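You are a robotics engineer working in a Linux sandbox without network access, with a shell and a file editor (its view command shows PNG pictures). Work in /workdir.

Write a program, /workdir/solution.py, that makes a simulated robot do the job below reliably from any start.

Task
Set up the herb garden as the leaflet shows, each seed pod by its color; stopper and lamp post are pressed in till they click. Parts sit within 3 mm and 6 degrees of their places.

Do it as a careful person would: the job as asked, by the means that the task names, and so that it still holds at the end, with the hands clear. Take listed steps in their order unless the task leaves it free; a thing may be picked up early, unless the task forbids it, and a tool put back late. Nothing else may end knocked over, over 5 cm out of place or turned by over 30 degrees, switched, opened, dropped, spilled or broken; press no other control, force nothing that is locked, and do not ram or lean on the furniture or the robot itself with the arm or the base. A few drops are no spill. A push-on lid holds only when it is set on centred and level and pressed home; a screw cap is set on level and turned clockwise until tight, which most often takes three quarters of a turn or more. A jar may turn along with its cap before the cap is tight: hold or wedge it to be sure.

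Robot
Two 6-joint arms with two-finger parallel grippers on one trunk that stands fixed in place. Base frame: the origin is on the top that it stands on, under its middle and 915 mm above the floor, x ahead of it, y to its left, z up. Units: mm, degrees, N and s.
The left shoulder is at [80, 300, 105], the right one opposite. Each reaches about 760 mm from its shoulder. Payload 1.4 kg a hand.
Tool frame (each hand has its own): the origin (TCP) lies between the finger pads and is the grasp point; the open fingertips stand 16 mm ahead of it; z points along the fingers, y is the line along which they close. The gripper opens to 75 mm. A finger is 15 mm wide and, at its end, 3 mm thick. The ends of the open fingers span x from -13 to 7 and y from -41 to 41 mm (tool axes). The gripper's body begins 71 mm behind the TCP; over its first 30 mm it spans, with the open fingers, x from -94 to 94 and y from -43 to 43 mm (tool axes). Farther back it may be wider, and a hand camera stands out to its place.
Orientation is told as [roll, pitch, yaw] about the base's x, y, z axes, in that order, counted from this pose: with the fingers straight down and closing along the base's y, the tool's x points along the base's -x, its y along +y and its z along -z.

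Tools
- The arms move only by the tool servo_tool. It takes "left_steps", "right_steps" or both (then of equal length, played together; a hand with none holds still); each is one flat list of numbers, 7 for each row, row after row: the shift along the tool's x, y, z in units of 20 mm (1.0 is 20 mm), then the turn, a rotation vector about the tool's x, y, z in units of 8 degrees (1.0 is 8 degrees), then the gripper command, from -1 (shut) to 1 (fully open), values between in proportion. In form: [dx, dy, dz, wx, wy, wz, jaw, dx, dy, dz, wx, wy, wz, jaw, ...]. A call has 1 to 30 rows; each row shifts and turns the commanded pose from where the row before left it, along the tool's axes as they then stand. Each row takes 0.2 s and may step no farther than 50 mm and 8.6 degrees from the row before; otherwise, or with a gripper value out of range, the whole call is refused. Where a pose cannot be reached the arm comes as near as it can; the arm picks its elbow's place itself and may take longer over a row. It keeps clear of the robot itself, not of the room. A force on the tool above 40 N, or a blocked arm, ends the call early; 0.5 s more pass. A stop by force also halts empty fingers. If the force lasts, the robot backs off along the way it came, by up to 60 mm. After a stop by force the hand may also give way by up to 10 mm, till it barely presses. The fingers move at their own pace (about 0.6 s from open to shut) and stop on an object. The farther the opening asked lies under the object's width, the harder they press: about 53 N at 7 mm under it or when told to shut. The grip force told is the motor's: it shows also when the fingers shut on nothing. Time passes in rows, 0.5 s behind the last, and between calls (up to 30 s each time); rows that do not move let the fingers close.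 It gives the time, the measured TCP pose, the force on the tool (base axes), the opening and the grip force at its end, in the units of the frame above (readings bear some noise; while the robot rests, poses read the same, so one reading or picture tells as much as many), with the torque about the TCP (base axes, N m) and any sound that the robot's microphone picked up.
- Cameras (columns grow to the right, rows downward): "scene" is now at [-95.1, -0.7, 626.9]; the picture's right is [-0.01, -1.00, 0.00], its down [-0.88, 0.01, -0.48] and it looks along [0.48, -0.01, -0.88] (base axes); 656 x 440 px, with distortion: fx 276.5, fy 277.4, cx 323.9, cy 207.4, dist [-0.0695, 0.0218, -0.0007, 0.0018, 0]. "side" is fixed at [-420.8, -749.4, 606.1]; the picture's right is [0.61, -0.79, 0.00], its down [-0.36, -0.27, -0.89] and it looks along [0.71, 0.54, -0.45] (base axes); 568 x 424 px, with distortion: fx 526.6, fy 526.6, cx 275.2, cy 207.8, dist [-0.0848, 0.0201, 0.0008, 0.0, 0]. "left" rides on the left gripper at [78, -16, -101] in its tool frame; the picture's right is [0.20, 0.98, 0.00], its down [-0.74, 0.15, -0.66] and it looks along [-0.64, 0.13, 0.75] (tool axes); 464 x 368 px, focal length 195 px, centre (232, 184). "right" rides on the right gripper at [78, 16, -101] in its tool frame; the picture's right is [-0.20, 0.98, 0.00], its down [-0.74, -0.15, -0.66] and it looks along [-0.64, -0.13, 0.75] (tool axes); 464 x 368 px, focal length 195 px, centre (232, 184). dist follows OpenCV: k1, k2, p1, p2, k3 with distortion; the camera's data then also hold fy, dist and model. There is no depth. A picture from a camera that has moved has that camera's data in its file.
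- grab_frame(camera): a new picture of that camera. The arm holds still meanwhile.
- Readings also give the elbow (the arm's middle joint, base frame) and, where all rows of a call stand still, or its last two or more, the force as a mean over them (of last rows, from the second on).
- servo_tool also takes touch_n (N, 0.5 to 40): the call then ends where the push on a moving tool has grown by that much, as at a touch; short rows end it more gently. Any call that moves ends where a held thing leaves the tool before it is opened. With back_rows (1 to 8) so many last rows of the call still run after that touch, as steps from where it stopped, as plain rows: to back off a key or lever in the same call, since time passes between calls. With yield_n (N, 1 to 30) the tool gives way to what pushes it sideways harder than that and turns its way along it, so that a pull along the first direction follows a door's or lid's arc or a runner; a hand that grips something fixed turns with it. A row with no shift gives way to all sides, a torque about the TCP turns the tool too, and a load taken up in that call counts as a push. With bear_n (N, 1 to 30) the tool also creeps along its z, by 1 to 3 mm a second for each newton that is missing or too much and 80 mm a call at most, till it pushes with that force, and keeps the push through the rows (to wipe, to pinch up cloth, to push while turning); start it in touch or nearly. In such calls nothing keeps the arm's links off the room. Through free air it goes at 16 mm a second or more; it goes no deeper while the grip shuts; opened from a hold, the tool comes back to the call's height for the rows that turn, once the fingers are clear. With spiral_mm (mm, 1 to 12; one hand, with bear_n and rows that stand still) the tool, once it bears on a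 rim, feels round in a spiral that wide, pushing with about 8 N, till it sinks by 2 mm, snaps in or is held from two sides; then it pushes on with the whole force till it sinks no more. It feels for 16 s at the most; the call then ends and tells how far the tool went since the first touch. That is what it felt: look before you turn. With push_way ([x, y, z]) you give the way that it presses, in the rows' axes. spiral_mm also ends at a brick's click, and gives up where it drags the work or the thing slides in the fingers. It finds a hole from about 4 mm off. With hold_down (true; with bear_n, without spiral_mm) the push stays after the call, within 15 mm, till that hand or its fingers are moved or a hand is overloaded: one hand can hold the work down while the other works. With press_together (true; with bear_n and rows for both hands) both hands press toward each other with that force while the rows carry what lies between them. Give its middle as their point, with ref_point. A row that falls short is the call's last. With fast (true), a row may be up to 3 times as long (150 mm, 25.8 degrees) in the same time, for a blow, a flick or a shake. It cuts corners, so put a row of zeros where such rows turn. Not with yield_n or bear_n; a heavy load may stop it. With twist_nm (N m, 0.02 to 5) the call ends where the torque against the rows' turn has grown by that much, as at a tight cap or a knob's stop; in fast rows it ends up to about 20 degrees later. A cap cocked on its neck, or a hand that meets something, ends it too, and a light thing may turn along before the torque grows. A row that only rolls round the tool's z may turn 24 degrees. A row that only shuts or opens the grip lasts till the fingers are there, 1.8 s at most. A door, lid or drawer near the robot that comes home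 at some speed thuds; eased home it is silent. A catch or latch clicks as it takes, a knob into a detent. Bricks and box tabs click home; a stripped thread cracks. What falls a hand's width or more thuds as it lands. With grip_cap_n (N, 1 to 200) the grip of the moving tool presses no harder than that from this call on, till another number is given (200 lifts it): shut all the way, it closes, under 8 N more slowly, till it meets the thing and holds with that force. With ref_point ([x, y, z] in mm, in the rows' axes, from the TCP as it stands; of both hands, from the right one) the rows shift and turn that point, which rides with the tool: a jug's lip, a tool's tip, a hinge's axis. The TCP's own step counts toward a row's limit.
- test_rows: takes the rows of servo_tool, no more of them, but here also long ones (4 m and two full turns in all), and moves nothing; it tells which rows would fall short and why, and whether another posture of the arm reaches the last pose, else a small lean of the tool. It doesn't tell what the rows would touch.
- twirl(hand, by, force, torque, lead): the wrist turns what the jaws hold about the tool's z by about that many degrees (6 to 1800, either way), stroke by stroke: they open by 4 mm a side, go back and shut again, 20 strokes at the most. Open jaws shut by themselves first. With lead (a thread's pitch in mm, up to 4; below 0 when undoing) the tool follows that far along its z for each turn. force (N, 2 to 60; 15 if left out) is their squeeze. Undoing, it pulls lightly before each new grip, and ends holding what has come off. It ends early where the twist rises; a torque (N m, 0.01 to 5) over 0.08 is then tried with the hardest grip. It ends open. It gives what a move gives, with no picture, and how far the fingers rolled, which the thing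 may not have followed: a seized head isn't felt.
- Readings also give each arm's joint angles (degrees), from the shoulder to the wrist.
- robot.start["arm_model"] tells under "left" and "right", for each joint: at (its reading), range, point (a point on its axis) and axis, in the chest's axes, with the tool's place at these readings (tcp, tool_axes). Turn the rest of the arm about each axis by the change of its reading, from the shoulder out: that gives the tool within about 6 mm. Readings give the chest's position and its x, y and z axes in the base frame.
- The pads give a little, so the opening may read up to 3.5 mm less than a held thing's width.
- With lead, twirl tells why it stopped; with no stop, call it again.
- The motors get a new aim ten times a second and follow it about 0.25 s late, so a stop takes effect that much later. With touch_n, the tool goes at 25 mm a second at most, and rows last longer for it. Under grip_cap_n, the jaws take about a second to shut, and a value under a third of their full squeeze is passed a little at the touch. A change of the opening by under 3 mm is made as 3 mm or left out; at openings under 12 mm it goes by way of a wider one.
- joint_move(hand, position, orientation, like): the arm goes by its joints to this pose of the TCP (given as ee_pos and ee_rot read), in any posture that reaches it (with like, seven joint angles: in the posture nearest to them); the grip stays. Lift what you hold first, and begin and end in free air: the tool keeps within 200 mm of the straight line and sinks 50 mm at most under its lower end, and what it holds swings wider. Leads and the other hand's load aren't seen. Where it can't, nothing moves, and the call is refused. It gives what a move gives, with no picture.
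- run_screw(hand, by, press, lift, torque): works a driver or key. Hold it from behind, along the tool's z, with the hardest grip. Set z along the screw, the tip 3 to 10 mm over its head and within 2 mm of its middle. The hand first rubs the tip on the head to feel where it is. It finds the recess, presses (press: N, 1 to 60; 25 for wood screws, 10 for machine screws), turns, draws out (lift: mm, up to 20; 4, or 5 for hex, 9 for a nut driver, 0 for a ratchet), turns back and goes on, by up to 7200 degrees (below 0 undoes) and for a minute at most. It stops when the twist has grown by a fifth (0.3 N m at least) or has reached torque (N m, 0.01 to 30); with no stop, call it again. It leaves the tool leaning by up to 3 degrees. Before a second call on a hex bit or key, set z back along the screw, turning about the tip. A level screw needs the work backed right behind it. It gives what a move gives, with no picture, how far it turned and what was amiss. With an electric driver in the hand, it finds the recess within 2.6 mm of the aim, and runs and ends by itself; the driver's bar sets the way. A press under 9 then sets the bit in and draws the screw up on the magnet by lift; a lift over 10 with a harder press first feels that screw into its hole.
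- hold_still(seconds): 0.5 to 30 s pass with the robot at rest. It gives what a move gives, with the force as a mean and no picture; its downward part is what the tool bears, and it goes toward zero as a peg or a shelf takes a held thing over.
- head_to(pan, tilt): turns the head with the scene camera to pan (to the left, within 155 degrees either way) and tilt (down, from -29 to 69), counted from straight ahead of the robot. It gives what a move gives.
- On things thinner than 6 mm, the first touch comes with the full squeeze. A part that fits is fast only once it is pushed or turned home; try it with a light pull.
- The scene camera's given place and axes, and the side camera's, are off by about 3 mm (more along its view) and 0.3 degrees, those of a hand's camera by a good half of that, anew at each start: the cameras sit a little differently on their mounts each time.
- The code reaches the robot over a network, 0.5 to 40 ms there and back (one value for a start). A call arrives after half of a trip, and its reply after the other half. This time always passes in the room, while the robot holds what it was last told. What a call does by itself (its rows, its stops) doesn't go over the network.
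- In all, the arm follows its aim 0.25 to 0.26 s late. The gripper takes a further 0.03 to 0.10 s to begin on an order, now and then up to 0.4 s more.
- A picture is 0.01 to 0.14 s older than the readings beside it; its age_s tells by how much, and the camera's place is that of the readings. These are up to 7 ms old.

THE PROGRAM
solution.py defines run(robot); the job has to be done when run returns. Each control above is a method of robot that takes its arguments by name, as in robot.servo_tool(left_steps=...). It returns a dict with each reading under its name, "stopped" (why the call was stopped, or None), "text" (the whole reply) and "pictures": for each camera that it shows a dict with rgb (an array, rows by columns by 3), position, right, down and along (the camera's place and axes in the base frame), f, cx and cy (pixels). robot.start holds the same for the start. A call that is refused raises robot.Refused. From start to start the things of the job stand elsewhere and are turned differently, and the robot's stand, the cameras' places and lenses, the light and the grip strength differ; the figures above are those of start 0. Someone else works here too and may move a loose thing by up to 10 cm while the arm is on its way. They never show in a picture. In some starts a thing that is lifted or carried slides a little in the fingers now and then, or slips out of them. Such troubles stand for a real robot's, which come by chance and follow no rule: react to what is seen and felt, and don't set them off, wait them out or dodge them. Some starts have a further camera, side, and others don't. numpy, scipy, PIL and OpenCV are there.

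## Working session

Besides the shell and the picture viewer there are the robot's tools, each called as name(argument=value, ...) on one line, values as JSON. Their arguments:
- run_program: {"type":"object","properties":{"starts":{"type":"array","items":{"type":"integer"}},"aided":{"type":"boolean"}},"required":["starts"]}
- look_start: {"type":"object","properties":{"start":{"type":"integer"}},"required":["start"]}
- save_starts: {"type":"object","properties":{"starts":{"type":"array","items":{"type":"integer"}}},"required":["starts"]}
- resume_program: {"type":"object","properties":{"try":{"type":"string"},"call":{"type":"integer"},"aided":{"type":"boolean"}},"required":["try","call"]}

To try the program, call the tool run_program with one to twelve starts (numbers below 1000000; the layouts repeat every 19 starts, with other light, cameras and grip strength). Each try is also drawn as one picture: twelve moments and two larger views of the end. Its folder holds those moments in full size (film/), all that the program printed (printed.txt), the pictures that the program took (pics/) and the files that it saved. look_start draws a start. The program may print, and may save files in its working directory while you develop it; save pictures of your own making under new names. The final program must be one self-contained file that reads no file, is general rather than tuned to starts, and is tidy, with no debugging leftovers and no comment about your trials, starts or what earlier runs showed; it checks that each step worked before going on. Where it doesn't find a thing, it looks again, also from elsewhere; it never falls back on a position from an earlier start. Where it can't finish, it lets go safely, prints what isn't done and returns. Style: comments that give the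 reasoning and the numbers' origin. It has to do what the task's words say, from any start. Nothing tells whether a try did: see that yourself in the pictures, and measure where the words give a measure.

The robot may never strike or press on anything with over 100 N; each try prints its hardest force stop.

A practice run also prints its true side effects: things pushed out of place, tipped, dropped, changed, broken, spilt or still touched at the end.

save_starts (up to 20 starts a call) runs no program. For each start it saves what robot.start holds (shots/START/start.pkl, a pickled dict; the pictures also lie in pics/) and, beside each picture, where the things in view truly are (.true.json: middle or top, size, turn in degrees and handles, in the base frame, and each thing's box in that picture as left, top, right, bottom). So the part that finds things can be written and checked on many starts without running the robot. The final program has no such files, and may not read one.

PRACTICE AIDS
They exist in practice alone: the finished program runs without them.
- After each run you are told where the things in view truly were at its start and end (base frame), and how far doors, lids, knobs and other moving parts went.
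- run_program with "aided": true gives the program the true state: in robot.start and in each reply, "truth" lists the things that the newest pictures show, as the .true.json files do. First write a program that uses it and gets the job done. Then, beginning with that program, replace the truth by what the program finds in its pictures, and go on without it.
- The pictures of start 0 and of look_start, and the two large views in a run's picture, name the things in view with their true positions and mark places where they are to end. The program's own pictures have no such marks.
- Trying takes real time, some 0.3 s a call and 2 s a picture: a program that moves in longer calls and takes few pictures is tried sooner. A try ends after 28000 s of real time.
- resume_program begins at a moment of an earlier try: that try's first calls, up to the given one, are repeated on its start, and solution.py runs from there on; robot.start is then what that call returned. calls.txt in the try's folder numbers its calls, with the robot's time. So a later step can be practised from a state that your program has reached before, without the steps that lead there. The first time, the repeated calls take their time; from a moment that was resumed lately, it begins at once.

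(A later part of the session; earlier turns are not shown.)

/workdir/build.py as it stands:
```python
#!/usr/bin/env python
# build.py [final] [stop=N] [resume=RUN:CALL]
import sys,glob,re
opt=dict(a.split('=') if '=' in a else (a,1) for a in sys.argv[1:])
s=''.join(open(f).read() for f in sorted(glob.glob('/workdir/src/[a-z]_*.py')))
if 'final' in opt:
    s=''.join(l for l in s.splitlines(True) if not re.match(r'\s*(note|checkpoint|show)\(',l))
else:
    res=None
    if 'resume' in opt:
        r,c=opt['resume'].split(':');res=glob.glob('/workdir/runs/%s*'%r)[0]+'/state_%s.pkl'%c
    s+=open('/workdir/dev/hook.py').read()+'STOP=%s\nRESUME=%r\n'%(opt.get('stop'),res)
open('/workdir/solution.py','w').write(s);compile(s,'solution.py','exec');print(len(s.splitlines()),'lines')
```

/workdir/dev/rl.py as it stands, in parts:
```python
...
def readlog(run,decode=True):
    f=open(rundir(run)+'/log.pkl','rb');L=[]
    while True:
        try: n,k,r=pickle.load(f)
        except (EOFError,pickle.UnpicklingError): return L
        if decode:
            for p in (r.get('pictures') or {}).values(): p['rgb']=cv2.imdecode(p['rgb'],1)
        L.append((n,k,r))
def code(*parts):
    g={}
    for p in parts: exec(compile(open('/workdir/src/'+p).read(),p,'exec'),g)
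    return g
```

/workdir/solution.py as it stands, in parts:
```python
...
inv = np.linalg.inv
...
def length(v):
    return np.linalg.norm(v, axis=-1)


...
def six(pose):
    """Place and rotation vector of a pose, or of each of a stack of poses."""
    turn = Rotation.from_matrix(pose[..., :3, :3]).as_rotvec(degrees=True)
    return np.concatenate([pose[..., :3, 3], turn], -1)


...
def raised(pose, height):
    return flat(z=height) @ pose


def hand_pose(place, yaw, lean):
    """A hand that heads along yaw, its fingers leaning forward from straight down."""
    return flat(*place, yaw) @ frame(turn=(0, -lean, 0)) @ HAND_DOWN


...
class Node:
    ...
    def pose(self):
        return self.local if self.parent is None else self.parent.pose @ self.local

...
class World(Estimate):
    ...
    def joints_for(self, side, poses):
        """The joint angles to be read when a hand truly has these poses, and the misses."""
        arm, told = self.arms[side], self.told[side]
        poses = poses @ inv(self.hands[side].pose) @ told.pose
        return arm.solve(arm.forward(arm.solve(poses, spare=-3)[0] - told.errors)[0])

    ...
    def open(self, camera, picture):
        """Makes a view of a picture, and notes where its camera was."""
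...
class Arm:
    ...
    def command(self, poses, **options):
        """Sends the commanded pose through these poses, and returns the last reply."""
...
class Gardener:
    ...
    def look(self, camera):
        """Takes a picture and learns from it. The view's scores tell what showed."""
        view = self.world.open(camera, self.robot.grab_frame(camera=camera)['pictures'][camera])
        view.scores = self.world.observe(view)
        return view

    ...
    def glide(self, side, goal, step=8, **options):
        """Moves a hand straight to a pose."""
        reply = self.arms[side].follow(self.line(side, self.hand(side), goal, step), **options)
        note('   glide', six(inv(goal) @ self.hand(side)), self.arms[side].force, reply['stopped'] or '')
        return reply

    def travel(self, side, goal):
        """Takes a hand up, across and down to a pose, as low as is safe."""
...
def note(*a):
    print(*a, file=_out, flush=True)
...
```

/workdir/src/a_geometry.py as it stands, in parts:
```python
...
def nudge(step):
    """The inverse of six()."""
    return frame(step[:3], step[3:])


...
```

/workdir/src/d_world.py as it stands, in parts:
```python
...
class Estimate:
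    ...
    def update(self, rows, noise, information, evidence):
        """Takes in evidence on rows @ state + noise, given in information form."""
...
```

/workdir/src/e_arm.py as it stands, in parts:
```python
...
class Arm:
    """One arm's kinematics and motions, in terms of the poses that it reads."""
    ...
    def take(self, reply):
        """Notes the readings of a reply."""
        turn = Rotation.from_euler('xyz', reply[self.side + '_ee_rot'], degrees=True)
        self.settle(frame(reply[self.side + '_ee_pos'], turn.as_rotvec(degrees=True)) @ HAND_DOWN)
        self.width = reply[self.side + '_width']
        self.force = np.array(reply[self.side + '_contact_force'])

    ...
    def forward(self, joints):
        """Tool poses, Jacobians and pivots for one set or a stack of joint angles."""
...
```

```bash
cd /workdir && ls runs/010_start0 runs/010_start0/ov runs/010_start0/film; cut -c1-220 runs/010_start0/out.txt | grep -v '^\(t:\|left_\|right_\|chest\|head\|left \|right \)' | head -120; cat dev/rl.py; cat sheet.py
```

```text
runs/010_start0:
calls.txt
film
film.png
log.pkl
out.txt
ov
pics
printed.txt
solution.py
state_11.pkl
state_140.pkl
state_183.pkl
state_61.pkl
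state_93.pkl

runs/010_start0/film:
00_0s.png
01_21s.png
02_34s.png
03_53s.png
04_70s.png
05_87s.png
06_110s.png
07_130s.png
08_159s.png
09_189s.png
10_231s.png
11_264s.png

runs/010_start0/ov:
10.jpg
105.jpg
107.jpg
109.jpg
118.jpg
125.jpg
132.jpg
134.jpg
137.jpg
140.jpg
142.jpg
144.jpg
15.jpg
150.jpg
152.jpg
154.jpg
163.jpg
17.jpg
170.jpg
175.jpg
177.jpg
180.jpg
183.jpg
27.jpg
29.jpg
31.jpg
40.jpg
47.jpg
53.jpg
55.jpg
58.jpg
61.jpg
63.jpg
65.jpg
73.jpg
75.jpg
77.jpg
78.jpg
8.jpg
85.jpg
87.jpg
90.jpg
93.jpg
95.jpg
97.jpg
   look 8 scene 
   spot tank 0.69 [304.1  59.2   0.    0.    0.    1. ]
   spot mat 0.58 [276.4 366.1   0.    0.    0.   -5.9]
   spot deck 0.91 [242.8 369.7   9.    0.    0.   -5.8]
   spot pump 0.77 [343.6 260.1   9.    0.    0.   -3.8]
   spot stopper 0.90 [353.2 333.9   9.    0.    0.    0. ]
   look 10 scene post 0.27
   spot board 0.82 [ 364.9 -423.1    0.     0.     0.     2. ]
   spot hood 0.91 [ 374.  -421.6    9.     0.     0.     2.6]
   spot green pod 0.86 [ 261.3 -427.1    9.     0.     0.     0. ]
   spot red pod 0.75 [ 267.6 -548.     9.     0.     0.     0. ]
   spot yellow pod 0.76 [ 255.1 -307.4    9.     0.     0.     0. ]
   spot purple pod 0.85 [ 258.1 -368.2    9.     0.     0.     0. ]
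   spot blue pod 0.89 [ 265.  -488.3    9.     0.     0.     0. ]
   spot dome 1.25 [ 323.6 -424.6    9.     0.     0.     0. ]
   spot dome 1.24 [ 320.8 -364.6    9.     0.     0.     0. ]
   spot dome 1.23 [ 316.6 -304.1    9.     0.     0.     0. ]
   spot dome 1.23 [ 326.6 -484.5    9.     0.     0.     0. ]
   spot dome 0.92 [ 330.9 -546.5    9.     0.     0.     0. ]
## call 11 t 30
== pump tank
   travel left [190.  525.3 300. ] room 18 at 304 [ 1.4 -0.7 -0.8  0.2  0.2 -0.1] 
   plan cost 1.8 lean 27 turn 0 spin 0
   travel left [342.5 261.7 117.5] room 18 at 300 [ 1.5 -2.   0.7 -0.1  0.6 -0.2] 
   look 15 left 
   glide [-1.5 -1.2 -1.1  0.1 -0.1 -0.3] [-0.6 -0.4  1.8] 
   look 17 left deck 0.37
   glide [-1.2  0.5 -0.4 -0.2 -0.1  0.1] [ 0.1 -1.1  2.6] 
   width 39.2
   look 27 left tank 0.35 pump 0.39 deck 0.40
   in hand [-0.3 -0.7  0.6 -0.3  0.3 -0.4] [2.  1.5 1.5 0.3 0.3 0.5]
   glide [ 3.  -0.3  3.1  0.   0.9  0.1] [-1.3  0.7 -3.8] 
   look 29 left deck 0.38 pump 0.44
   travel left [328.4  59.9  69.8] room 18 at 150 [ 2.4  0.1 -2.  -0.   0.9  0.4] 
   look 31 left pump 0.72
   hover [-2.   0.5 27.7  0.4  0.2 -0.5] sd [0.3 0.2 0.2 0.2 0.3 0.4]
   glide [-0.   0.9 -1.6 -0.   0.   0.1] [-0.7 -0.5  0.9] 
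   glide [ 1.7  1.   1.5 -0.1  0.  -0. ] [0.1 0.  1.5] 
   trimmed [-0.8  1.   7.1  0.   0.   0. ] sd [0.8 0.7 0.7 0.3 0.3 0.4]
   look 40 left pump 0.62
   seen [ 0.  -1.6  6.7 -0.4 -0.2  0. ] sd [0.3 0.2 0.2 0.2 0.3 0.3]
   trimmed [ 0.  -1.6  6.7 -0.4 -0.2  0. ] sd [0.3 0.2 0.2 0.2 0.3 0.3]
   look 47 left pump 0.58
   seen [ 0.  -0.5  6.7 -0.  -0.4  0.1] sd [0.2 0.2 0.2 0.2 0.2 0.3]
   trimmed [ 0.  -0.5  6.7 -0.  -0.4  0.1] sd [0.2 0.2 0.2 0.2 0.2 0.3]
   look 53 left pump 0.53
   seen [ 0.2  0.2  6.6  0.1 -0.5  0.1] sd [0.2 0.2 0.2 0.1 0.2 0.3]
      text: stopped in row 6 (left hand): the force on the tool changed by as much as was asked; the commanded pose now lies on the row's line, as far along as the tool got
   glide [-4.4  0.4 -8.3 -0.1 -0.  -0.1] [ 0.1  0.2 -0.8] stopped in row 6 (left hand): the force on the tool changed by as much as was asked; the commanded pose now lies on the row's line, as far along as the tool got
stopped in row 6 (left hand): the force on the tool changed by as much as was asked; the commanded pose now lies on the row's line, as far along as the tool got
   down [ 0.4  0.7  6.4  0.2 -0.5  0.1] sd [0.3 0.2 0.2 0.2 0.2 0.3]
   look 55 left pump 0.58
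   seen [ 0.5  0.4  6.5  0.1 -0.6  0.1] sd [0.2 0.2 0.2 0.1 0.2 0.3]
      text: the left tool went since the first touch: [1.6, -0.8, -8.0] | stopped in row 5 (left hand): it sank and bears again, or is held from two sides; the commanded pose is now the measured one
the left tool went since the first touch: [1.6, -0.8, -8.0]
stopped in row 5 (left hand): it sank and bears again, or is held from two sides; the commanded pose is now the measured one
   spiral [ 0.5  0.4  6.5  0.1 -0.6  0.1] sd [0.2 0.2 0.2 0.1 0.2 0.3]
   look 58 left pump 0.42
   seen [ 2.4 -0.6 -1.2  0.  -1.2  0.2] sd [0.2 0.2 0.2 0.1 0.2 0.3]
   glide [ 1.1 -0.7  2.6  0.1  0.   0.1] [ 0.6  0.1 -3.9] 
   look 61 left 
   released [ 3.3 -0.5 -2.3  0.2 -2.2 -0.6] sd [0.5 0.3 0.5 0.3 0.5 0.4]
## call 61 t 117
== deck tank
   plan cost 1.1 lean 15 turn 0 spin 0
   travel left [251.7 371.6  94.5] room 18 at 120 [ 2.2 -0.9  1.4  0.1  0.4 -0.2] 
   look 63 left 
   glide [-0.   0.6 -0.5  0.  -0.2 -0.1] [ 1.4 -1.8  1.7] 
   look 65 left 
   glide [-0.9  1.1  1.  -0.1 -0.1  0. ] [0.8 0.3 2.8] 
   width 11.5
   look 73 left 
   in hand [-0.7 -0.3 -0.6 -0.3  0.3 -0.1] [1.7 1.4 1.5 0.2 0.2 0.2]
   glide [ 1.8 -1.4  0.4  0.3  0.4 -0. ] [ 0.3  0.7 -4.1] 
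   look 75 left post -0.01 deck 0.60
   travel left [311.7  59.9 122. ] room 18 at 122 [ 3.1  0.8 -0.5 -0.4  0.5  0.2] 
   look 77 left deck 0.59
   look 78 scene post -0.19 deck 0.69
   hover [-0.9  0.6 25.8  0.4  0.5 -0.1] sd [0.3 0.4 0.5 0.1 0.1 0.1]
   glide [ 2.4  1.3  2.9 -0.5  0.5 -0. ] [ 4.4 -3.1  1. ] 
   glide [-1.5 -0.6 -0.9  0.   0.  -0.1] [ 3.4 -4.4 -0.5] 
   trimmed [ 1.3 -0.6 10.2 -0.1  0.   0.1] sd [0.7 0.8 0.8 0.2 0.2 0.2]
   look 85 left deck 0.61
   seen [ 0.2 -0.6  9.4 -0.1  0.2 -0.2] sd [0.3 0.7 0.5 0.1 0.1 0.1]
      text: stopped in row 8 (left hand): the force on the tool changed by as much as was asked; the commanded pose now lies on the row's line, as far along as the tool got
   glide [-1.2 -0.5 -7.2  0.1  0.   0.2] [-0.7  1.2 -0.5] stopped in row 8 (left hand): the force on the tool changed by as much as was asked; the commanded pose now lies on the row's line, as far along as the tool got
stopped in row 8 (left hand): the force on the tool changed by as much as was asked; the commanded pose now lies on the row's line, as far along as the tool got
   down [-0.4 -1.   4.3 -0.1  0.2 -0.4] sd [0.4 0.7 0.6 0.2 0.2 0.1]
   look 87 left deck 0.67
   seen [-0.2 -0.2  4.4 -0.2 -0.2 -0.2] sd [0.2 0.3 0.2 0.1 0.1 0.1]
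      text: the left tool went since the first touch: [1.4, -6.7, -19.7] | stopped in row 5 (left hand): it sank and bears again, or is held from two sides; the commanded pose is now the measured one
the left tool went since the first touch: [1.4, -6.7, -19.7]
stopped in row 5 (left hand): it sank and bears again, or is held from two sides; the commanded pose is now the measured one
   spiral [-0.2 -0.2  4.4 -0.2 -0.2 -0.2] sd [0.2 0.3 0.2 0.1 0.1 0.1]
   look 90 left deck 0.60
   seen [  0.6 -14.3 -14.5  -9.9  -1.8   0.5] sd [0.3 0.6 0.3 0.1 0.2 0.1]
   glide [-1.5 -0.9 -1.2  0.2 -0.3  0. ] [ 0.4 -0.2 -2.7] 
   look 93 left tank 0.00 deck 0.00 stopper 0.00
   released [  0.6 -14.3 -14.5  -9.9  -1.8   0.5] sd [1.  1.2 1.5 1.  1.  1. ]
## call 93 t 181
== dipstick deck
   plan cost 0.2 lean 20 turn 0 spin -60
   travel left [359.8 402.3 137.3] room 18 at 180 [ 0.3  2.4 -1.7  0.4  0.3 -0. ] 
   look 95 left post 0.21
   glide [-0.1  1.2  0.3  0.   0.1  0.2] [3.9 2.9 2.5] 
   look 97 left post 0.27
   glide [-2.8  0.5  0.1 -0.1 -0.4 -0.1] [-1.2  0.9  2.2] 
   width 15.8
   look 105 left dipstick 0.40 post 0.32
   in hand [-0.8 -0.2  0.8  0.2  0.5  0.2] [1.8 1.4 1.5 0.3 0.4 0.2]
   glide [-1.2 -0.1 -1.8 -0.3 -0.5  0. ] [-0.6  0.6 -3.1] 
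   look 107 left post 0.29 dipstick 0.39
   travel left [351.2 -30.6 169.6] room 18 at 170 [-4.8 -2.7 -3.3  0.3 -1.2  0.4] 
   look 109 left deck -0.05 dome 0.12 red 0.23 dome 0.20 dome 0.09 dome -0.17 dipstick 0.32
   hover [18.3 -6.  76.1  1.2 -0.4  0. ] sd [1.4 2.4 2.6 1.  1.1 1. ]
   glide [ 2.7  0.9  2.8 -0.   0.3  0.2] [ 4.5 -5.3  3.3] 
   glide [ 0.3 -0.3  1.3  0.2  0.1  0.2] [ 5.4 -5.3  2.5] 
   trimmed [ 9.  -3.6 51.8 -0.1  0.1  0. ] sd [1.5 2.4 2.6 1.1 1.1 1. ]
   look 118 left board 0.31 deck -0.04 dome 0.14 red 0.27 dome 0.16 dome 0.07 dome -0.21 dipstick 0.35
   seen [ 7.6 -5.1 50.5 -0.4  0.7  0. ] sd [1.2 2.2 2.5 1.  1.1 1. ]
import pickle,cv2,numpy as np,glob,sys
sys.path[:0]=['/workdir','/workdir/dev']
from sheet import sheet
np.set_printoptions(precision=1,suppress=True,linewidth=170)
def rundir(r): return glob.glob('/workdir/runs/'+r+'*')[0] if not r.startswith('/') else r
def readlog(run,decode=True):
    f=open(rundir(run)+'/log.pkl','rb');L=[]
    while True:
        try: n,k,r=pickle.load(f)
        except (EOFError,pickle.UnpicklingError): return L
        if decode:
            for p in (r.get('pictures') or {}).values(): p['rgb']=cv2.imdecode(p['rgb'],1)
        L.append((n,k,r))
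def code(*parts):
    g={}
    for p in parts: exec(compile(open('/workdir/src/'+p).read(),p,'exec'),g)
    return g
import sys,cv2,numpy as np
def sheet(files,out,cols=3,w=656,labels=None):
    ims=[]
    for i,f in enumerate(files):
        im=cv2.imread(f) if isinstance(f,str) else f
        h=int(im.shape[0]*w/im.shape[1]); im=cv2.resize(im,(w,h),interpolation=cv2.INTER_CUBIC if w>im.shape[1] else cv2.INTER_AREA)
        cv2.putText(im,labels[i] if labels else (f[-22:] if isinstance(f,str) else str(i)),(3,14),0,0.5,(0,255,255),1)
        ims.append(im)
    H=max(i.shape[0] for i in ims)
    ims=[cv2.copyMakeBorder(i,0,H-i.shape[0],0,0,0) for i in ims]
    while len(ims)%cols: ims.append(ims[0]*0)
    cv2.imwrite(out,np.vstack([np.hstack(ims[i:i+cols]) for i in range(0,len(ims),cols)]))
if __name__=='__main__':
    sheet(sys.argv[4:],sys.argv[1],int(sys.argv[2]),int(sys.argv[3]))
```

View /workdir/start0/pics/000_scene.png

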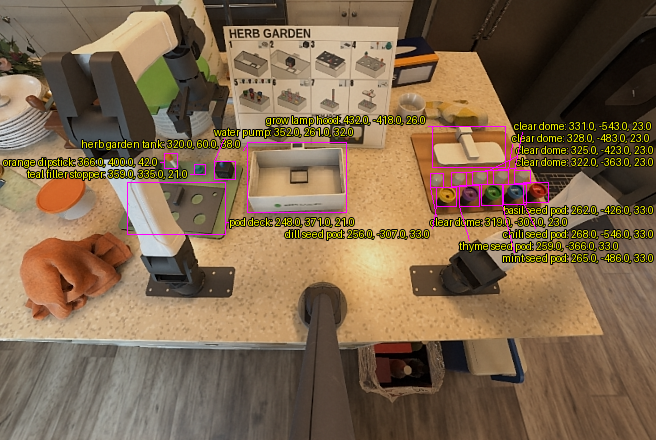

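View /workdir/runs/010_start0/ov/87.jpg

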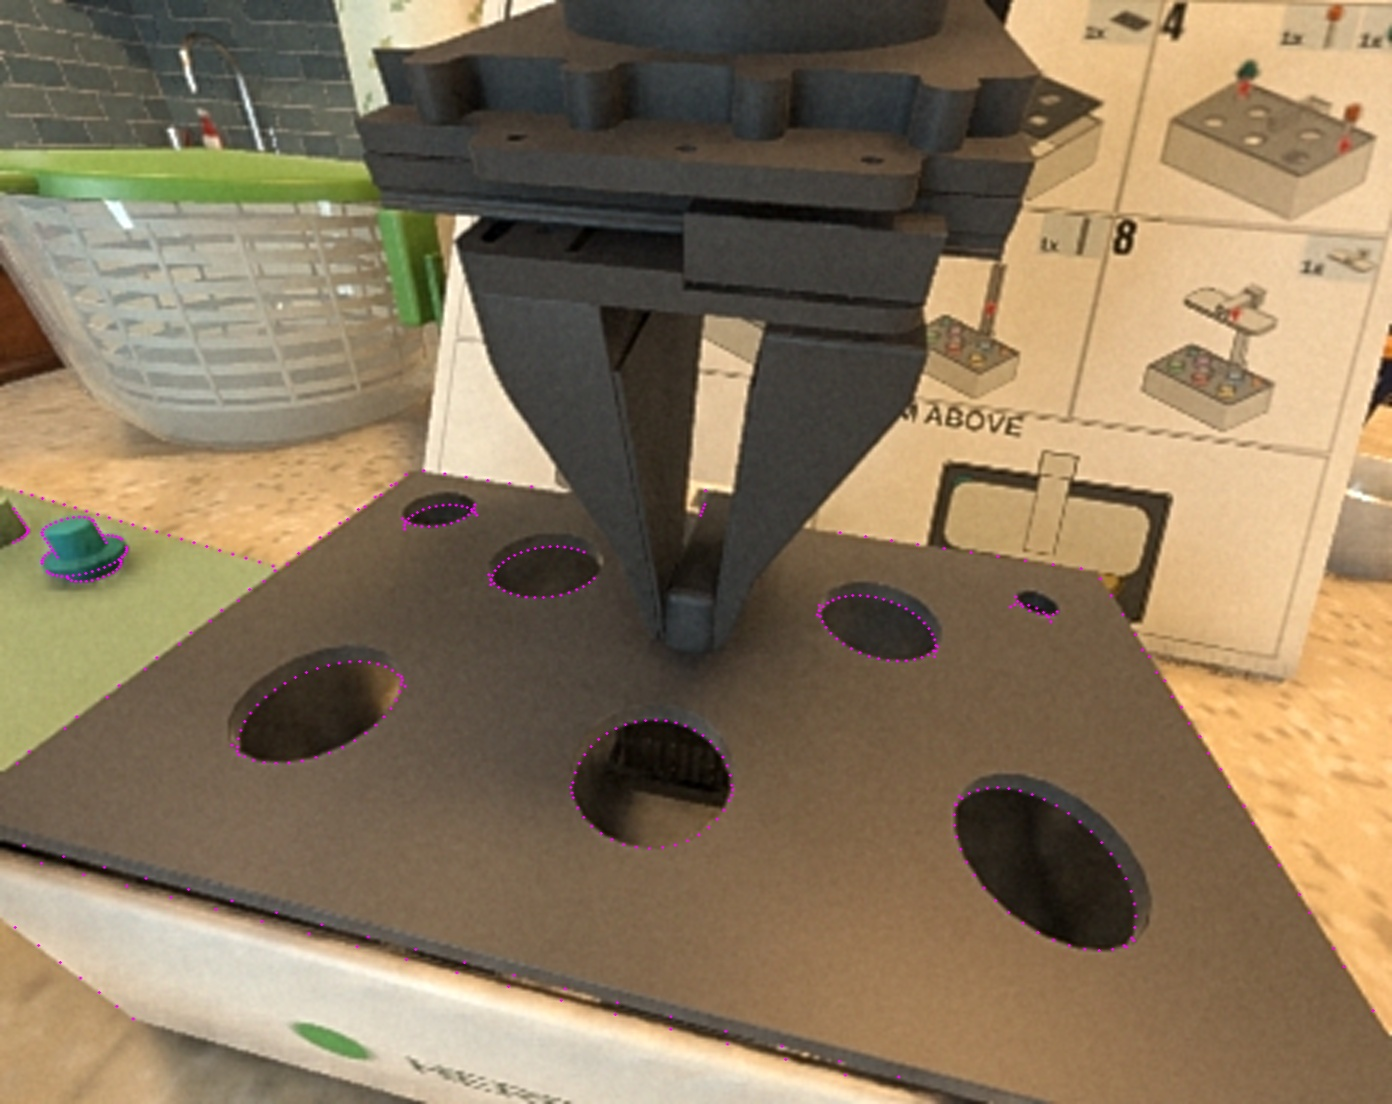

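```bash
cd /workdir && python sheet.py v/a.png 2 800 runs/010_start0/ov/90.jpg runs/010_start0/ov/93.jpg runs/010_start0/ov/53.jpg runs/010_start0/ov/61.jpg
```

```text
(no output)
```

View /workdir/v/a.png

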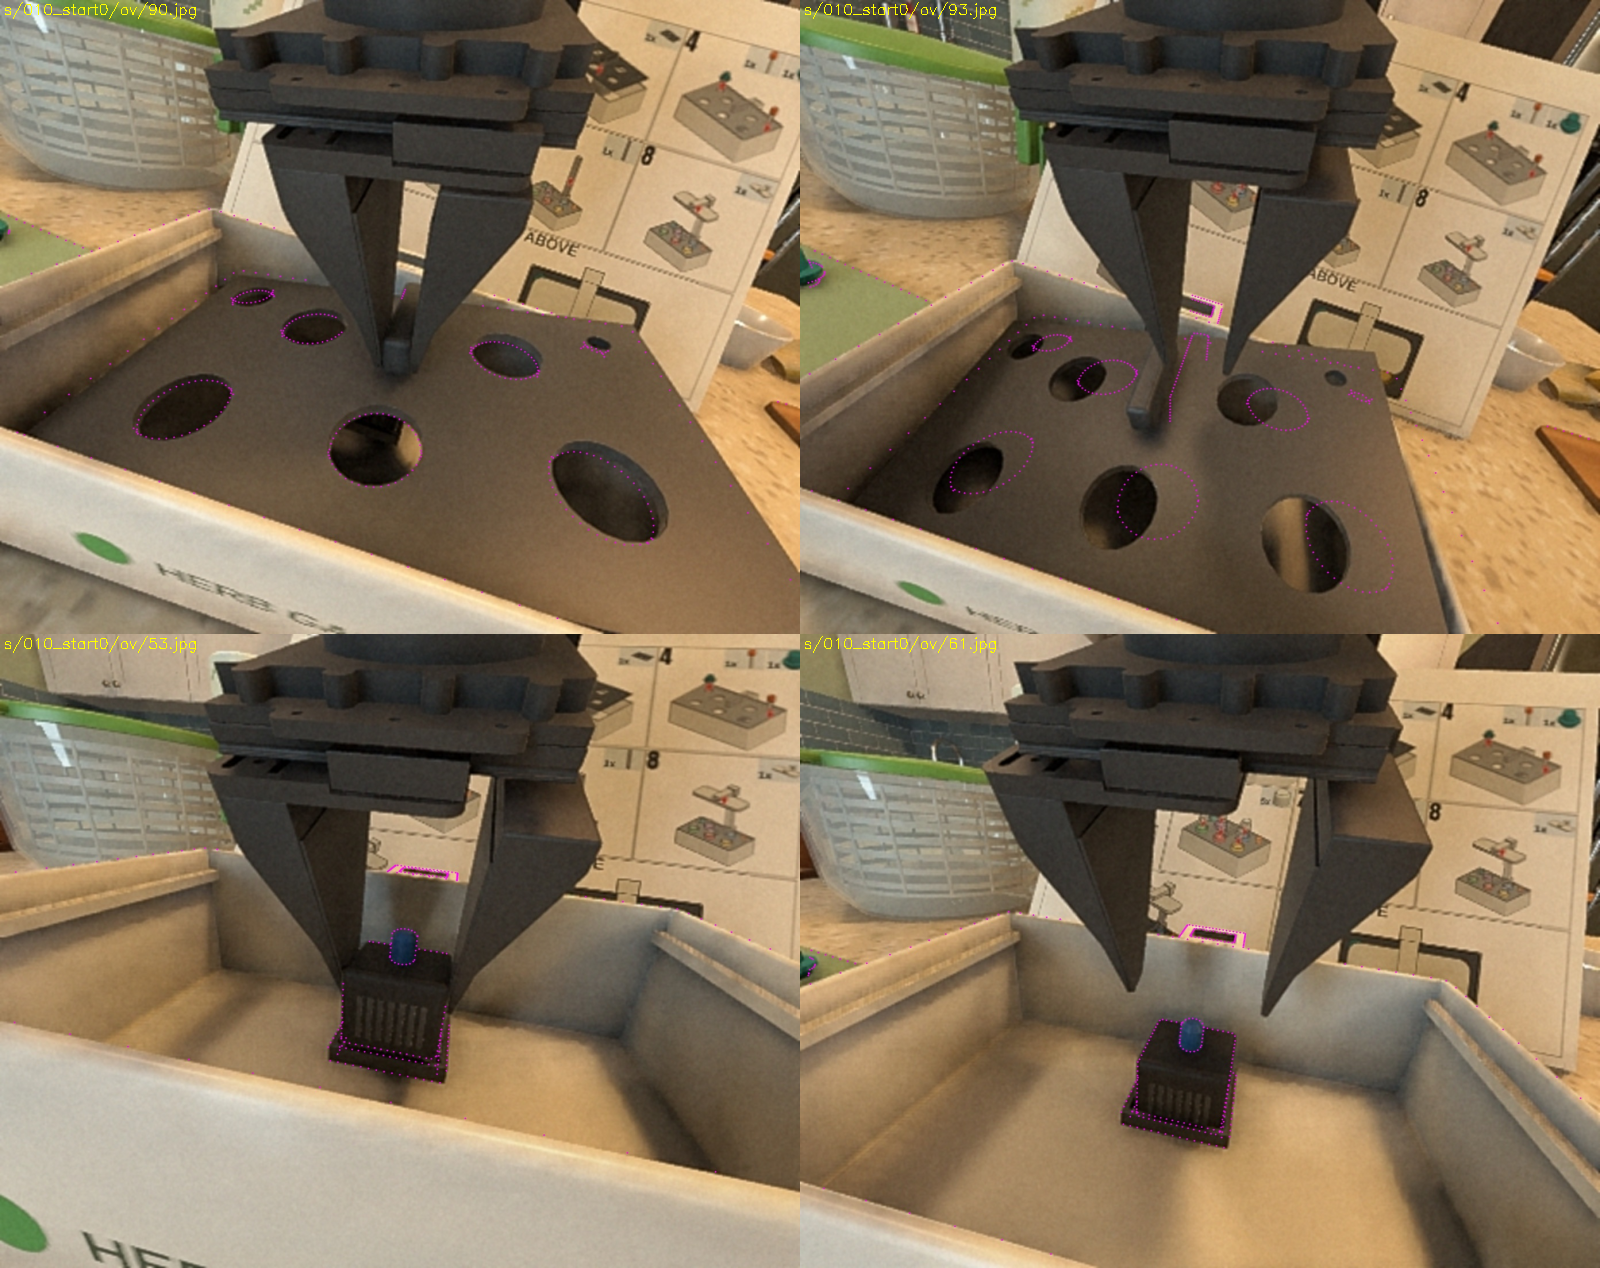

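```bash
cd /workdir && cat > dev/k1.py <<'E'
from rl import *
g=code('a_geometry.py','b_shapes.py','e_arm.py');globals().update(g)
np.set_printoptions(precision=2,suppress=True,linewidth=200)
L=readlog('010',False)
class R: start=L[0][2]
arm=Arm(R,'left')
rows=[]
for i,(n,k,r) in enumerate(L):
    if n=='joint_move' and k['hand']=='left':
        p=arm.pose;arm.take(r);arm.aim=p
    if n=='servo_tool' and 'left_steps' in k:
        for s in np.reshape(k['left_steps'],(-1,7)): arm.aim=arm.aim@nudge(np.r_[s[:3]*20,s[3:6]*8])
        q0=arm.joints.copy();arm.take(r)
        if r['stopped'] or 'out of reach' in r['text']: arm.aim=arm.pose
        J=arm.forward(arm.joints)[1].copy();J[:3]*=180/np.pi/1000
        tau=-J.T@np.r_[r['left_contact_force'],r['left_moment']]
        rows.append(np.r_[i,arm.lead,tau,arm.joints-q0,bool(r['stopped'])])
        if i<62: print(i,len(k['left_steps'])//7,'lead',arm.lead,'dq',arm.joints-q0,'tau',tau,r['stopped'] and 'STOP' or '')
A=np.array(rows);A=A[(A[:,0]<53)]
for j in range(6):
    print(j,np.polyfit(np.radians(A[:,1+j]),A[:,7+j],1),np.corrcoef(A[:,1+j],A[:,7+j])[0,1])
E
cd dev && python k1.py
```

```text
3 30 lead [-0.7  -0.44  0.25 -0.71 -0.84 -0.65] dq [-90.89 -35.37   2.03  -7.25   2.25  -0.71] tau [-0.34  0.02  0.14  0.11  0.18 -0.09] 
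4 13 lead [ 0.08  0.39  0.39  0.12 -0.48 -0.09] dq [-15.14  31.72 -36.86   4.53  -0.38  -0.56] tau [-0.13 -1.63 -2.55 -2.24  0.04 -0.04] 
12 17 lead [ 0.43 -0.57  0.56 -0.99 -0.45  0.54] dq [ 45.45 -39.15  41.77  -1.91  -1.41   0.57] tau [ 0.28  0.53  1.43  0.9  -0.22  0.08] 
13 30 lead [-0.1  -1.11  1.31 -1.52  0.43  0.05] dq [ 68.55   5.83  26.9  -19.5    1.52   2.47] tau [-0.1   0.35  1.31  0.83  0.1   0.01] 
14 3 lead [-0.08  0.13  0.75 -1.27  0.41 -0.02] dq [-0.02 -0.28  8.46 -7.98  0.03  0.08] tau [ 0.06  0.48  0.78  0.24 -0.04  0.09] 
16 8 lead [-0.56  0.54  1.07 -1.34 -0.67  0.18] dq [-0.95  0.55  7.68 -9.45 -1.39  1.62] tau [-0.15  0.43  0.39 -0.03  0.04  0.01] 
18 2 lead [-0.33  0.32  0.26  0.41  0.72 -0.74] dq [-0.01 -0.07  0.09 -0.3   0.17 -0.11] tau [-0.11  0.21  0.2   0.08  0.14 -0.07] 
19 2 lead [-0.35  0.24  0.27  0.66  0.93 -0.42] dq [ 0.02  0.02 -0.   -0.01  0.21  0.01] tau [-0.15  0.14 -0.11 -0.16  0.17 -0.04] 
20 2 lead [-0.27  0.24  0.26  0.87  0.64 -0.35] dq [-0.06  0.    0.01  0.03  0.57 -0.05] tau [-0.05  0.29  0.39  0.18  0.12 -0.06] 
21 2 lead [-0.33  0.29  0.29  0.62 -0.47 -0.42] dq [ 0.06 -0.04 -0.03  0.47 -0.1   0.07] tau [-0.14  0.01 -0.44 -0.34  0.08 -0.02] 
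22 14 lead [-0.52  0.52  1.1  -1.29 -0.91 -0.55] dq [-0.54  3.15  6.57 -9.47 -1.01 -0.56] tau [-0.24  0.62  0.78  0.14  0.12 -0.1 ] 
23 2 lead [-0.3   0.31  0.48  0.18 -0.77 -0.28] dq [-0.03 -0.06  0.01 -0.07 -0.26 -0.12] tau [-0.16  0.13 -0.01 -0.07  0.08 -0.05] 
24 2 lead [ 0.04  0.3   0.47  0.38 -0.19  0.02] dq [-0.34 -0.05  0.02  0.04 -0.16 -0.3 ] tau [-0.25  0.38  0.88  0.51  0.11 -0.11] 
25 2 lead [ 0.02  0.12  0.52  0.29 -0.34  0.57] dq [ 0.02  0.14 -0.05  0.29 -0.41  0.03] tau [-0.36  0.22  0.5   0.36  0.15 -0.02] 
26 1 lead [-0.05  0.13  0.5   0.3  -0.32  0.42] dq [ 0.06 -0.02  0.02 -0.01 -0.03  0.15] tau [ 0.21  0.33  0.69  0.32 -0.21  0.08] 
28 10 lead [-0.2  -1.34 -0.76  0.39 -0.39  0.34] dq [ 0.16 -1.89 -7.24 10.03  0.07  0.08] tau [ 0.14 -0.96 -1.5  -0.49 -0.14  0.06] 
30 22 lead [ 0.27  0.4   1.46 -2.33  1.13  0.45] dq [ 38.35  19.67 -18.59   5.98  17.82  41.78] tau [-0.13  0.4   0.21 -0.11  0.09  0.01] 
32 4 lead [-0.46  0.77  1.22 -1.69 -0.61  0.49] dq [-0.26  0.31  1.82 -2.55 -0.1   0.17] tau [-0.33  0.21  0.14 -0.07  0.1   0.04] 
33 5 lead [-0.2   0.7   0.63 -0.98 -0.46  0.38] dq [ 0.02  0.7   1.91 -2.57  0.04  0.12] tau [ 0.01  0.45  0.4   0.03 -0.09  0.04] 
34 2 lead [-0.37  0.14  0.38 -1.06 -0.4  -0.1 ] dq [ 0.17 -0.01  0.04 -0.15  0.05  0.3 ] tau [ 0.19  0.07 -0.61 -0.59 -0.1   0.13] 
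35 2 lead [-0.27  0.13  0.41 -1.19  0.52 -0.04] dq [-0.06  0.   -0.03  0.01 -0.02 -0.06] tau [-0.29 -0.34 -0.4  -0.21  0.19  0.06] 
36 2 lead [-0.26  0.14  0.37 -1.28  0.64 -0.03] dq [-0.01 -0.01  0.03 -0.03 -0.   -0.01] tau [-0.38 -0.09 -0.12 -0.09  0.22  0.05] 
37 2 lead [-0.11  0.07  0.46 -1.48  0.69  0.  ] dq [-0.15  0.06 -0.09  0.08  0.05 -0.03] tau [-0.27 -0.06 -0.06 -0.06  0.17 -0.  ] 
38 2 lead [-0.09  0.15  0.34 -1.34 -0.47  0.01] dq [-0.02 -0.08  0.08 -0.27 -0.11 -0.01] tau [-0.02 -0.13 -0.17 -0.11 -0.01 -0.02] 
39 2 lead [-0.09  0.08  0.37 -0.18 -0.35  0.03] dq [-0.    0.05 -0.03  0.16 -0.25 -0.02] tau [-0.14 -0.32 -0.88 -0.56  0.02  0.06] 
41 2 lead [-0.08  0.15  0.29  0.21  0.48  0.07] dq [-0.01 -0.07  0.05 -0.06  0.07 -0.04] tau [-0.24  0.11  0.34  0.22  0.12 -0.  ] 
42 2 lead [-0.08  0.14  0.29  0.35  0.61  0.07] dq [ 0. -0.  0. -0. -0. -0.] tau [-0.42  0.42  0.74  0.37  0.18 -0.08] 
43 2 lead [-0.15  0.08  0.35  0.4   0.64 -0.02] dq [ 0.07  0.06 -0.06  0.09  0.09  0.09] tau [ 0.13  0.3   0.56  0.31 -0.06  0.01] 
44 2 lead [-0.15  0.08  0.35  0.51  0.8  -0.02] dq [ 0.  0. -0.  0.  0.  0.] tau [-0.49  0.23  0.65  0.43  0.24 -0.05] 
45 2 lead [-0.17  0.06  0.35  0.52  0.84  0.01] dq [ 0.02  0.02  0.    0.1   0.11 -0.03] tau [-0.28 -0.05 -0.25 -0.16  0.19  0.03] 
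46 2 lead [-0.12  0.06  0.34 -0.09  0.96  0.06] dq [-0.05 -0.    0.01 -0.02 -0.02 -0.05] tau [-0.32  0.01 -0.09 -0.09  0.21 -0.03] 
48 2 lead [-0.24  0.07  0.34  0.03  0.73  0.05] dq [ 0.12 -0.01  0.01  0.01  0.29  0.01] tau [-0.06  0.01 -0.49 -0.4   0.07  0.09] 
49 2 lead [-0.32  0.11  0.26  0.17 -0.41 -0.01] dq [ 0.08 -0.03  0.07 -0.09 -0.04  0.05] tau [ 0.02  0.28  0.27  0.1  -0.04 -0.01] 
50 2 lead [-0.22  0.13  0.25  0.15  0.34 -0.02] dq [-0.1  -0.02  0.02  0.08  0.07  0.02] tau [-0.12  0.19  0.32  0.18  0.08 -0.04] 
51 2 lead [-0.18  0.07  0.31 -0.17 -0.44 -0.01] dq [-0.04  0.06 -0.06  0.07 -0.08 -0.01] tau [ 0.07 -0.32 -0.57 -0.27 -0.05  0.04] 
52 2 lead [-0.24  0.08  0.3  -0.78 -0.53  0.02] dq [ 0.07 -0.01  0.01 -0.01 -0.01 -0.03] tau [-0.04  0.06  0.08 -0.   -0.    0.  ] 
54 7 lead [ 0.  0. -0.  0.  0.  0.] dq [-0.04  0.01 -0.01  0.02  0.02  0.06] tau [ 0.08 -0.24 -0.22 -0.02 -0.07  0.02] STOP
56 5 lead [-0. -0.  0. -0. -0. -0.] dq [ 0.22  0.64  1.25 -2.24  0.39  0.16] tau [-0.07  0.06  0.19  0.07  0.03  0.01] STOP
59 1 lead [ 0.04  0.06 -0.07  0.06 -0.09 -0.03] dq [-0.01 -0.02  0.02 -0.01 -0.   -0.01] tau [ 0.23  0.21  0.44  0.26 -0.15  0.01] 
60 12 lead [ 0.02 -1.16 -1.16  1.15  0.    0.07] dq [ 0.02 -2.22 -7.24  9.37 -0.1  -0.1 ] tau [ 0.16 -1.27 -1.02 -0.07 -0.03  0.01] 
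0 [11.72 -0.09] 0.23100224298297106
1 [13.18  0.06] 0.22310958968892594
2 [49.69 -0.32] 0.44899808574145417
3 [-2.17 -0.03] -0.06369785628926361
4 [5.27 0.06] 0.4830373568730994
5 [5.62 0.  ] 0.5107133262765864
```

```bash
cd /workdir && python - <<'E'
s=open('build.py').read()
s=s.replace("open('/workdir/solution.py'","    if 'exp' in opt: s+=open('/workdir/dev/%s.py'%opt['exp']).read()\nopen('/workdir/solution.py'")
open('build.py','w').write(s)
E
cat > dev/x1.py <<'E'

def work(g):
    np.set_printoptions(precision=2, suppress=True, linewidth=170)
    side='left';arm=g.arms[side];w=g.world;rng=np.random.default_rng(1)
    arm.jaw=-1
    goal=hand_pose(w['tank'].place+(10,0,110),0,20)
    g.travel(side,goal)
    q0=w.joints_for(side,goal)[0]
    F=lambda q:arm.forward(np.array(q))[0]
    def see():
        v=g.look(side)
        return six(inv(goal)@w.hands[side].pose)[:3]-six(inv(goal)@goal@inv(F(q0))@arm.pose)[:3]
    way=np.array([1,1,1,-1,1,1.])
    for name in ('fast','ease','dither','dither2'):
        note(name);R=[]
        for i in range(8):
            q=q0+rng.normal(size=6)*.3
            if name=='fast': prof=[-2.5,-2.5,-1,0,0,0]
            if name=='ease': prof=[-2.5,-2.5,-1.6,-.9,-.4,-.1,0,0,0]
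            if name=='dither': prof=[2,2,-1.6,-1.6,1.35,1.35,-1.15,-1.15,1,1,-.85,-.85,.7,.7,-.55,-.55,0,0]
            if name=='dither2': prof=[(-1)**k*2.6*.88**k for k in range(14)]+[0,0]
            arm.command(F([q+p*way*np.array([.6,.9,1,1,1,.8]) for p in prof]))
            R.append(q-arm.joints)
            note(R[-1],'tcp',(F(q)-arm.pose)[:3,3],see() if i<4 and name in('ease','dither') else '')
        note('mean',np.mean(R,0),'sd',np.std(R,0))
    # stiffness
    goal=hand_pose((200,200,30),0,20)
    g.travel(side,goal)
    g.glide(side,raised(goal,-12),2)
    def rep(r):
        J=arm.forward(arm.joints)[1].copy();J[:3]*=180/np.pi/1000
        note('cmd',arm.aim[:3,3],'pos',arm.pose[:3,3],'lead',arm.lead,'F',arm.force,'M',r['left_moment'],'tau',-J.T@np.r_[arm.force,r['left_moment']])
    for i in range(9):
        r=arm.command([raised(arm.aim,-3)]*4);rep(r)
        if r['stopped'] or length(arm.force)>25: break
    for j,d in ((3,1),(3,1),(3,-2),(3,-1),(3,-1),(3,2),(4,1.5),(4,1.5),(4,-3),(0,.6),(0,-.6),(1,-.5),(2,-.5)):
        q=arm.joints+arm.lead;q[j]+=d
        r=arm.command([F(q)]*4);rep(r)
    arm.command([raised(arm.aim,40)]*2)
Gardener.work=work
E
python build.py resume=010:61 exp=x1
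```

```text
1373 lines
```

resume_program(try="010_start0", call=61, aided=true)

```text
start 0: the program ran to its end; ended at 230 s after 63 calls; force stops 0; side effects: none; picture: runs/011_start0/film.png
truly, at the start (base frame, mm): herb garden tank middle [320.0, 60.0, 38.0], turned -88.0 degrees; water pump middle [352.0, 261.0, 32.0], turned -96.0 degrees; pod deck middle [248.0, 371.0, 21.0], turned -96.0 degrees; basil seed pod middle [262.0, -426.0, 33.0], turned -87.0 degrees; clear dome middle [319.0, -303.0, 23.0], turned -87.0 degrees; chili seed pod middle [268.0, -546.0, 33.0], turned -87.0 degrees; clear dome middle [322.0, -363.0, 23.0], turned -87.0 degrees; dill seed pod middle [256.0, -307.0, 33.0], turned -87.0 degrees; clear dome middle [325.0, -423.0, 23.0], turned -87.0 degrees; thyme seed pod middle [259.0, -366.0, 33.0], turned -87.0 degrees; clear dome middle [328.0, -483.0, 23.0], turned -87.0 degrees; mint seed pod middle [265.0, -486.0, 33.0], turned -87.0 degrees; clear dome middle [331.0, -543.0, 23.0], turned -87.0 degrees; orange dipstick middle [366.0, 400.0, 42.0], turned -96.0 degrees; grow lamp hood middle [432.0, -418.0, 26.0], turned -87.0 degrees; teal filler stopper middle [359.0, 335.0, 21.0], turned -96.0 degrees
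truly, at the end (base frame, mm): herb garden tank middle [320.0, 60.0, 38.0], turned -88.0 degrees; water pump middle [337.0, 60.0, 31.0], turned -89.0 degrees; pod deck middle [248.0, 371.0, 21.0], turned -96.0 degrees; basil seed pod middle [262.0, -426.0, 33.0], turned -87.0 degrees; clear dome middle [319.0, -303.0, 23.0], turned -87.0 degrees; chili seed pod middle [268.0, -546.0, 33.0], turned -87.0 degrees; clear dome middle [322.0, -363.0, 23.0], turned -87.0 degrees; dill seed pod middle [256.0, -307.0, 33.0], turned -87.0 degrees; clear dome middle [325.0, -423.0, 23.0], turned -87.0 degrees; thyme seed pod middle [259.0, -366.0, 33.0], turned -87.0 degrees; clear dome middle [328.0, -483.0, 23.0], turned -87.0 degrees; mint seed pod middle [265.0, -486.0, 33.0], turned -87.0 degrees; clear dome middle [331.0, -543.0, 23.0], turned -87.0 degrees; orange dipstick middle [366.0, 400.0, 42.0], turned -96.0 degrees; grow lamp hood middle [432.0, -418.0, 26.0], turned -87.0 degrees; teal filler stopper middle [359.0, 335.0, 21.0], turned -96.0 degrees
calls 63 real 109 cpu 3
```

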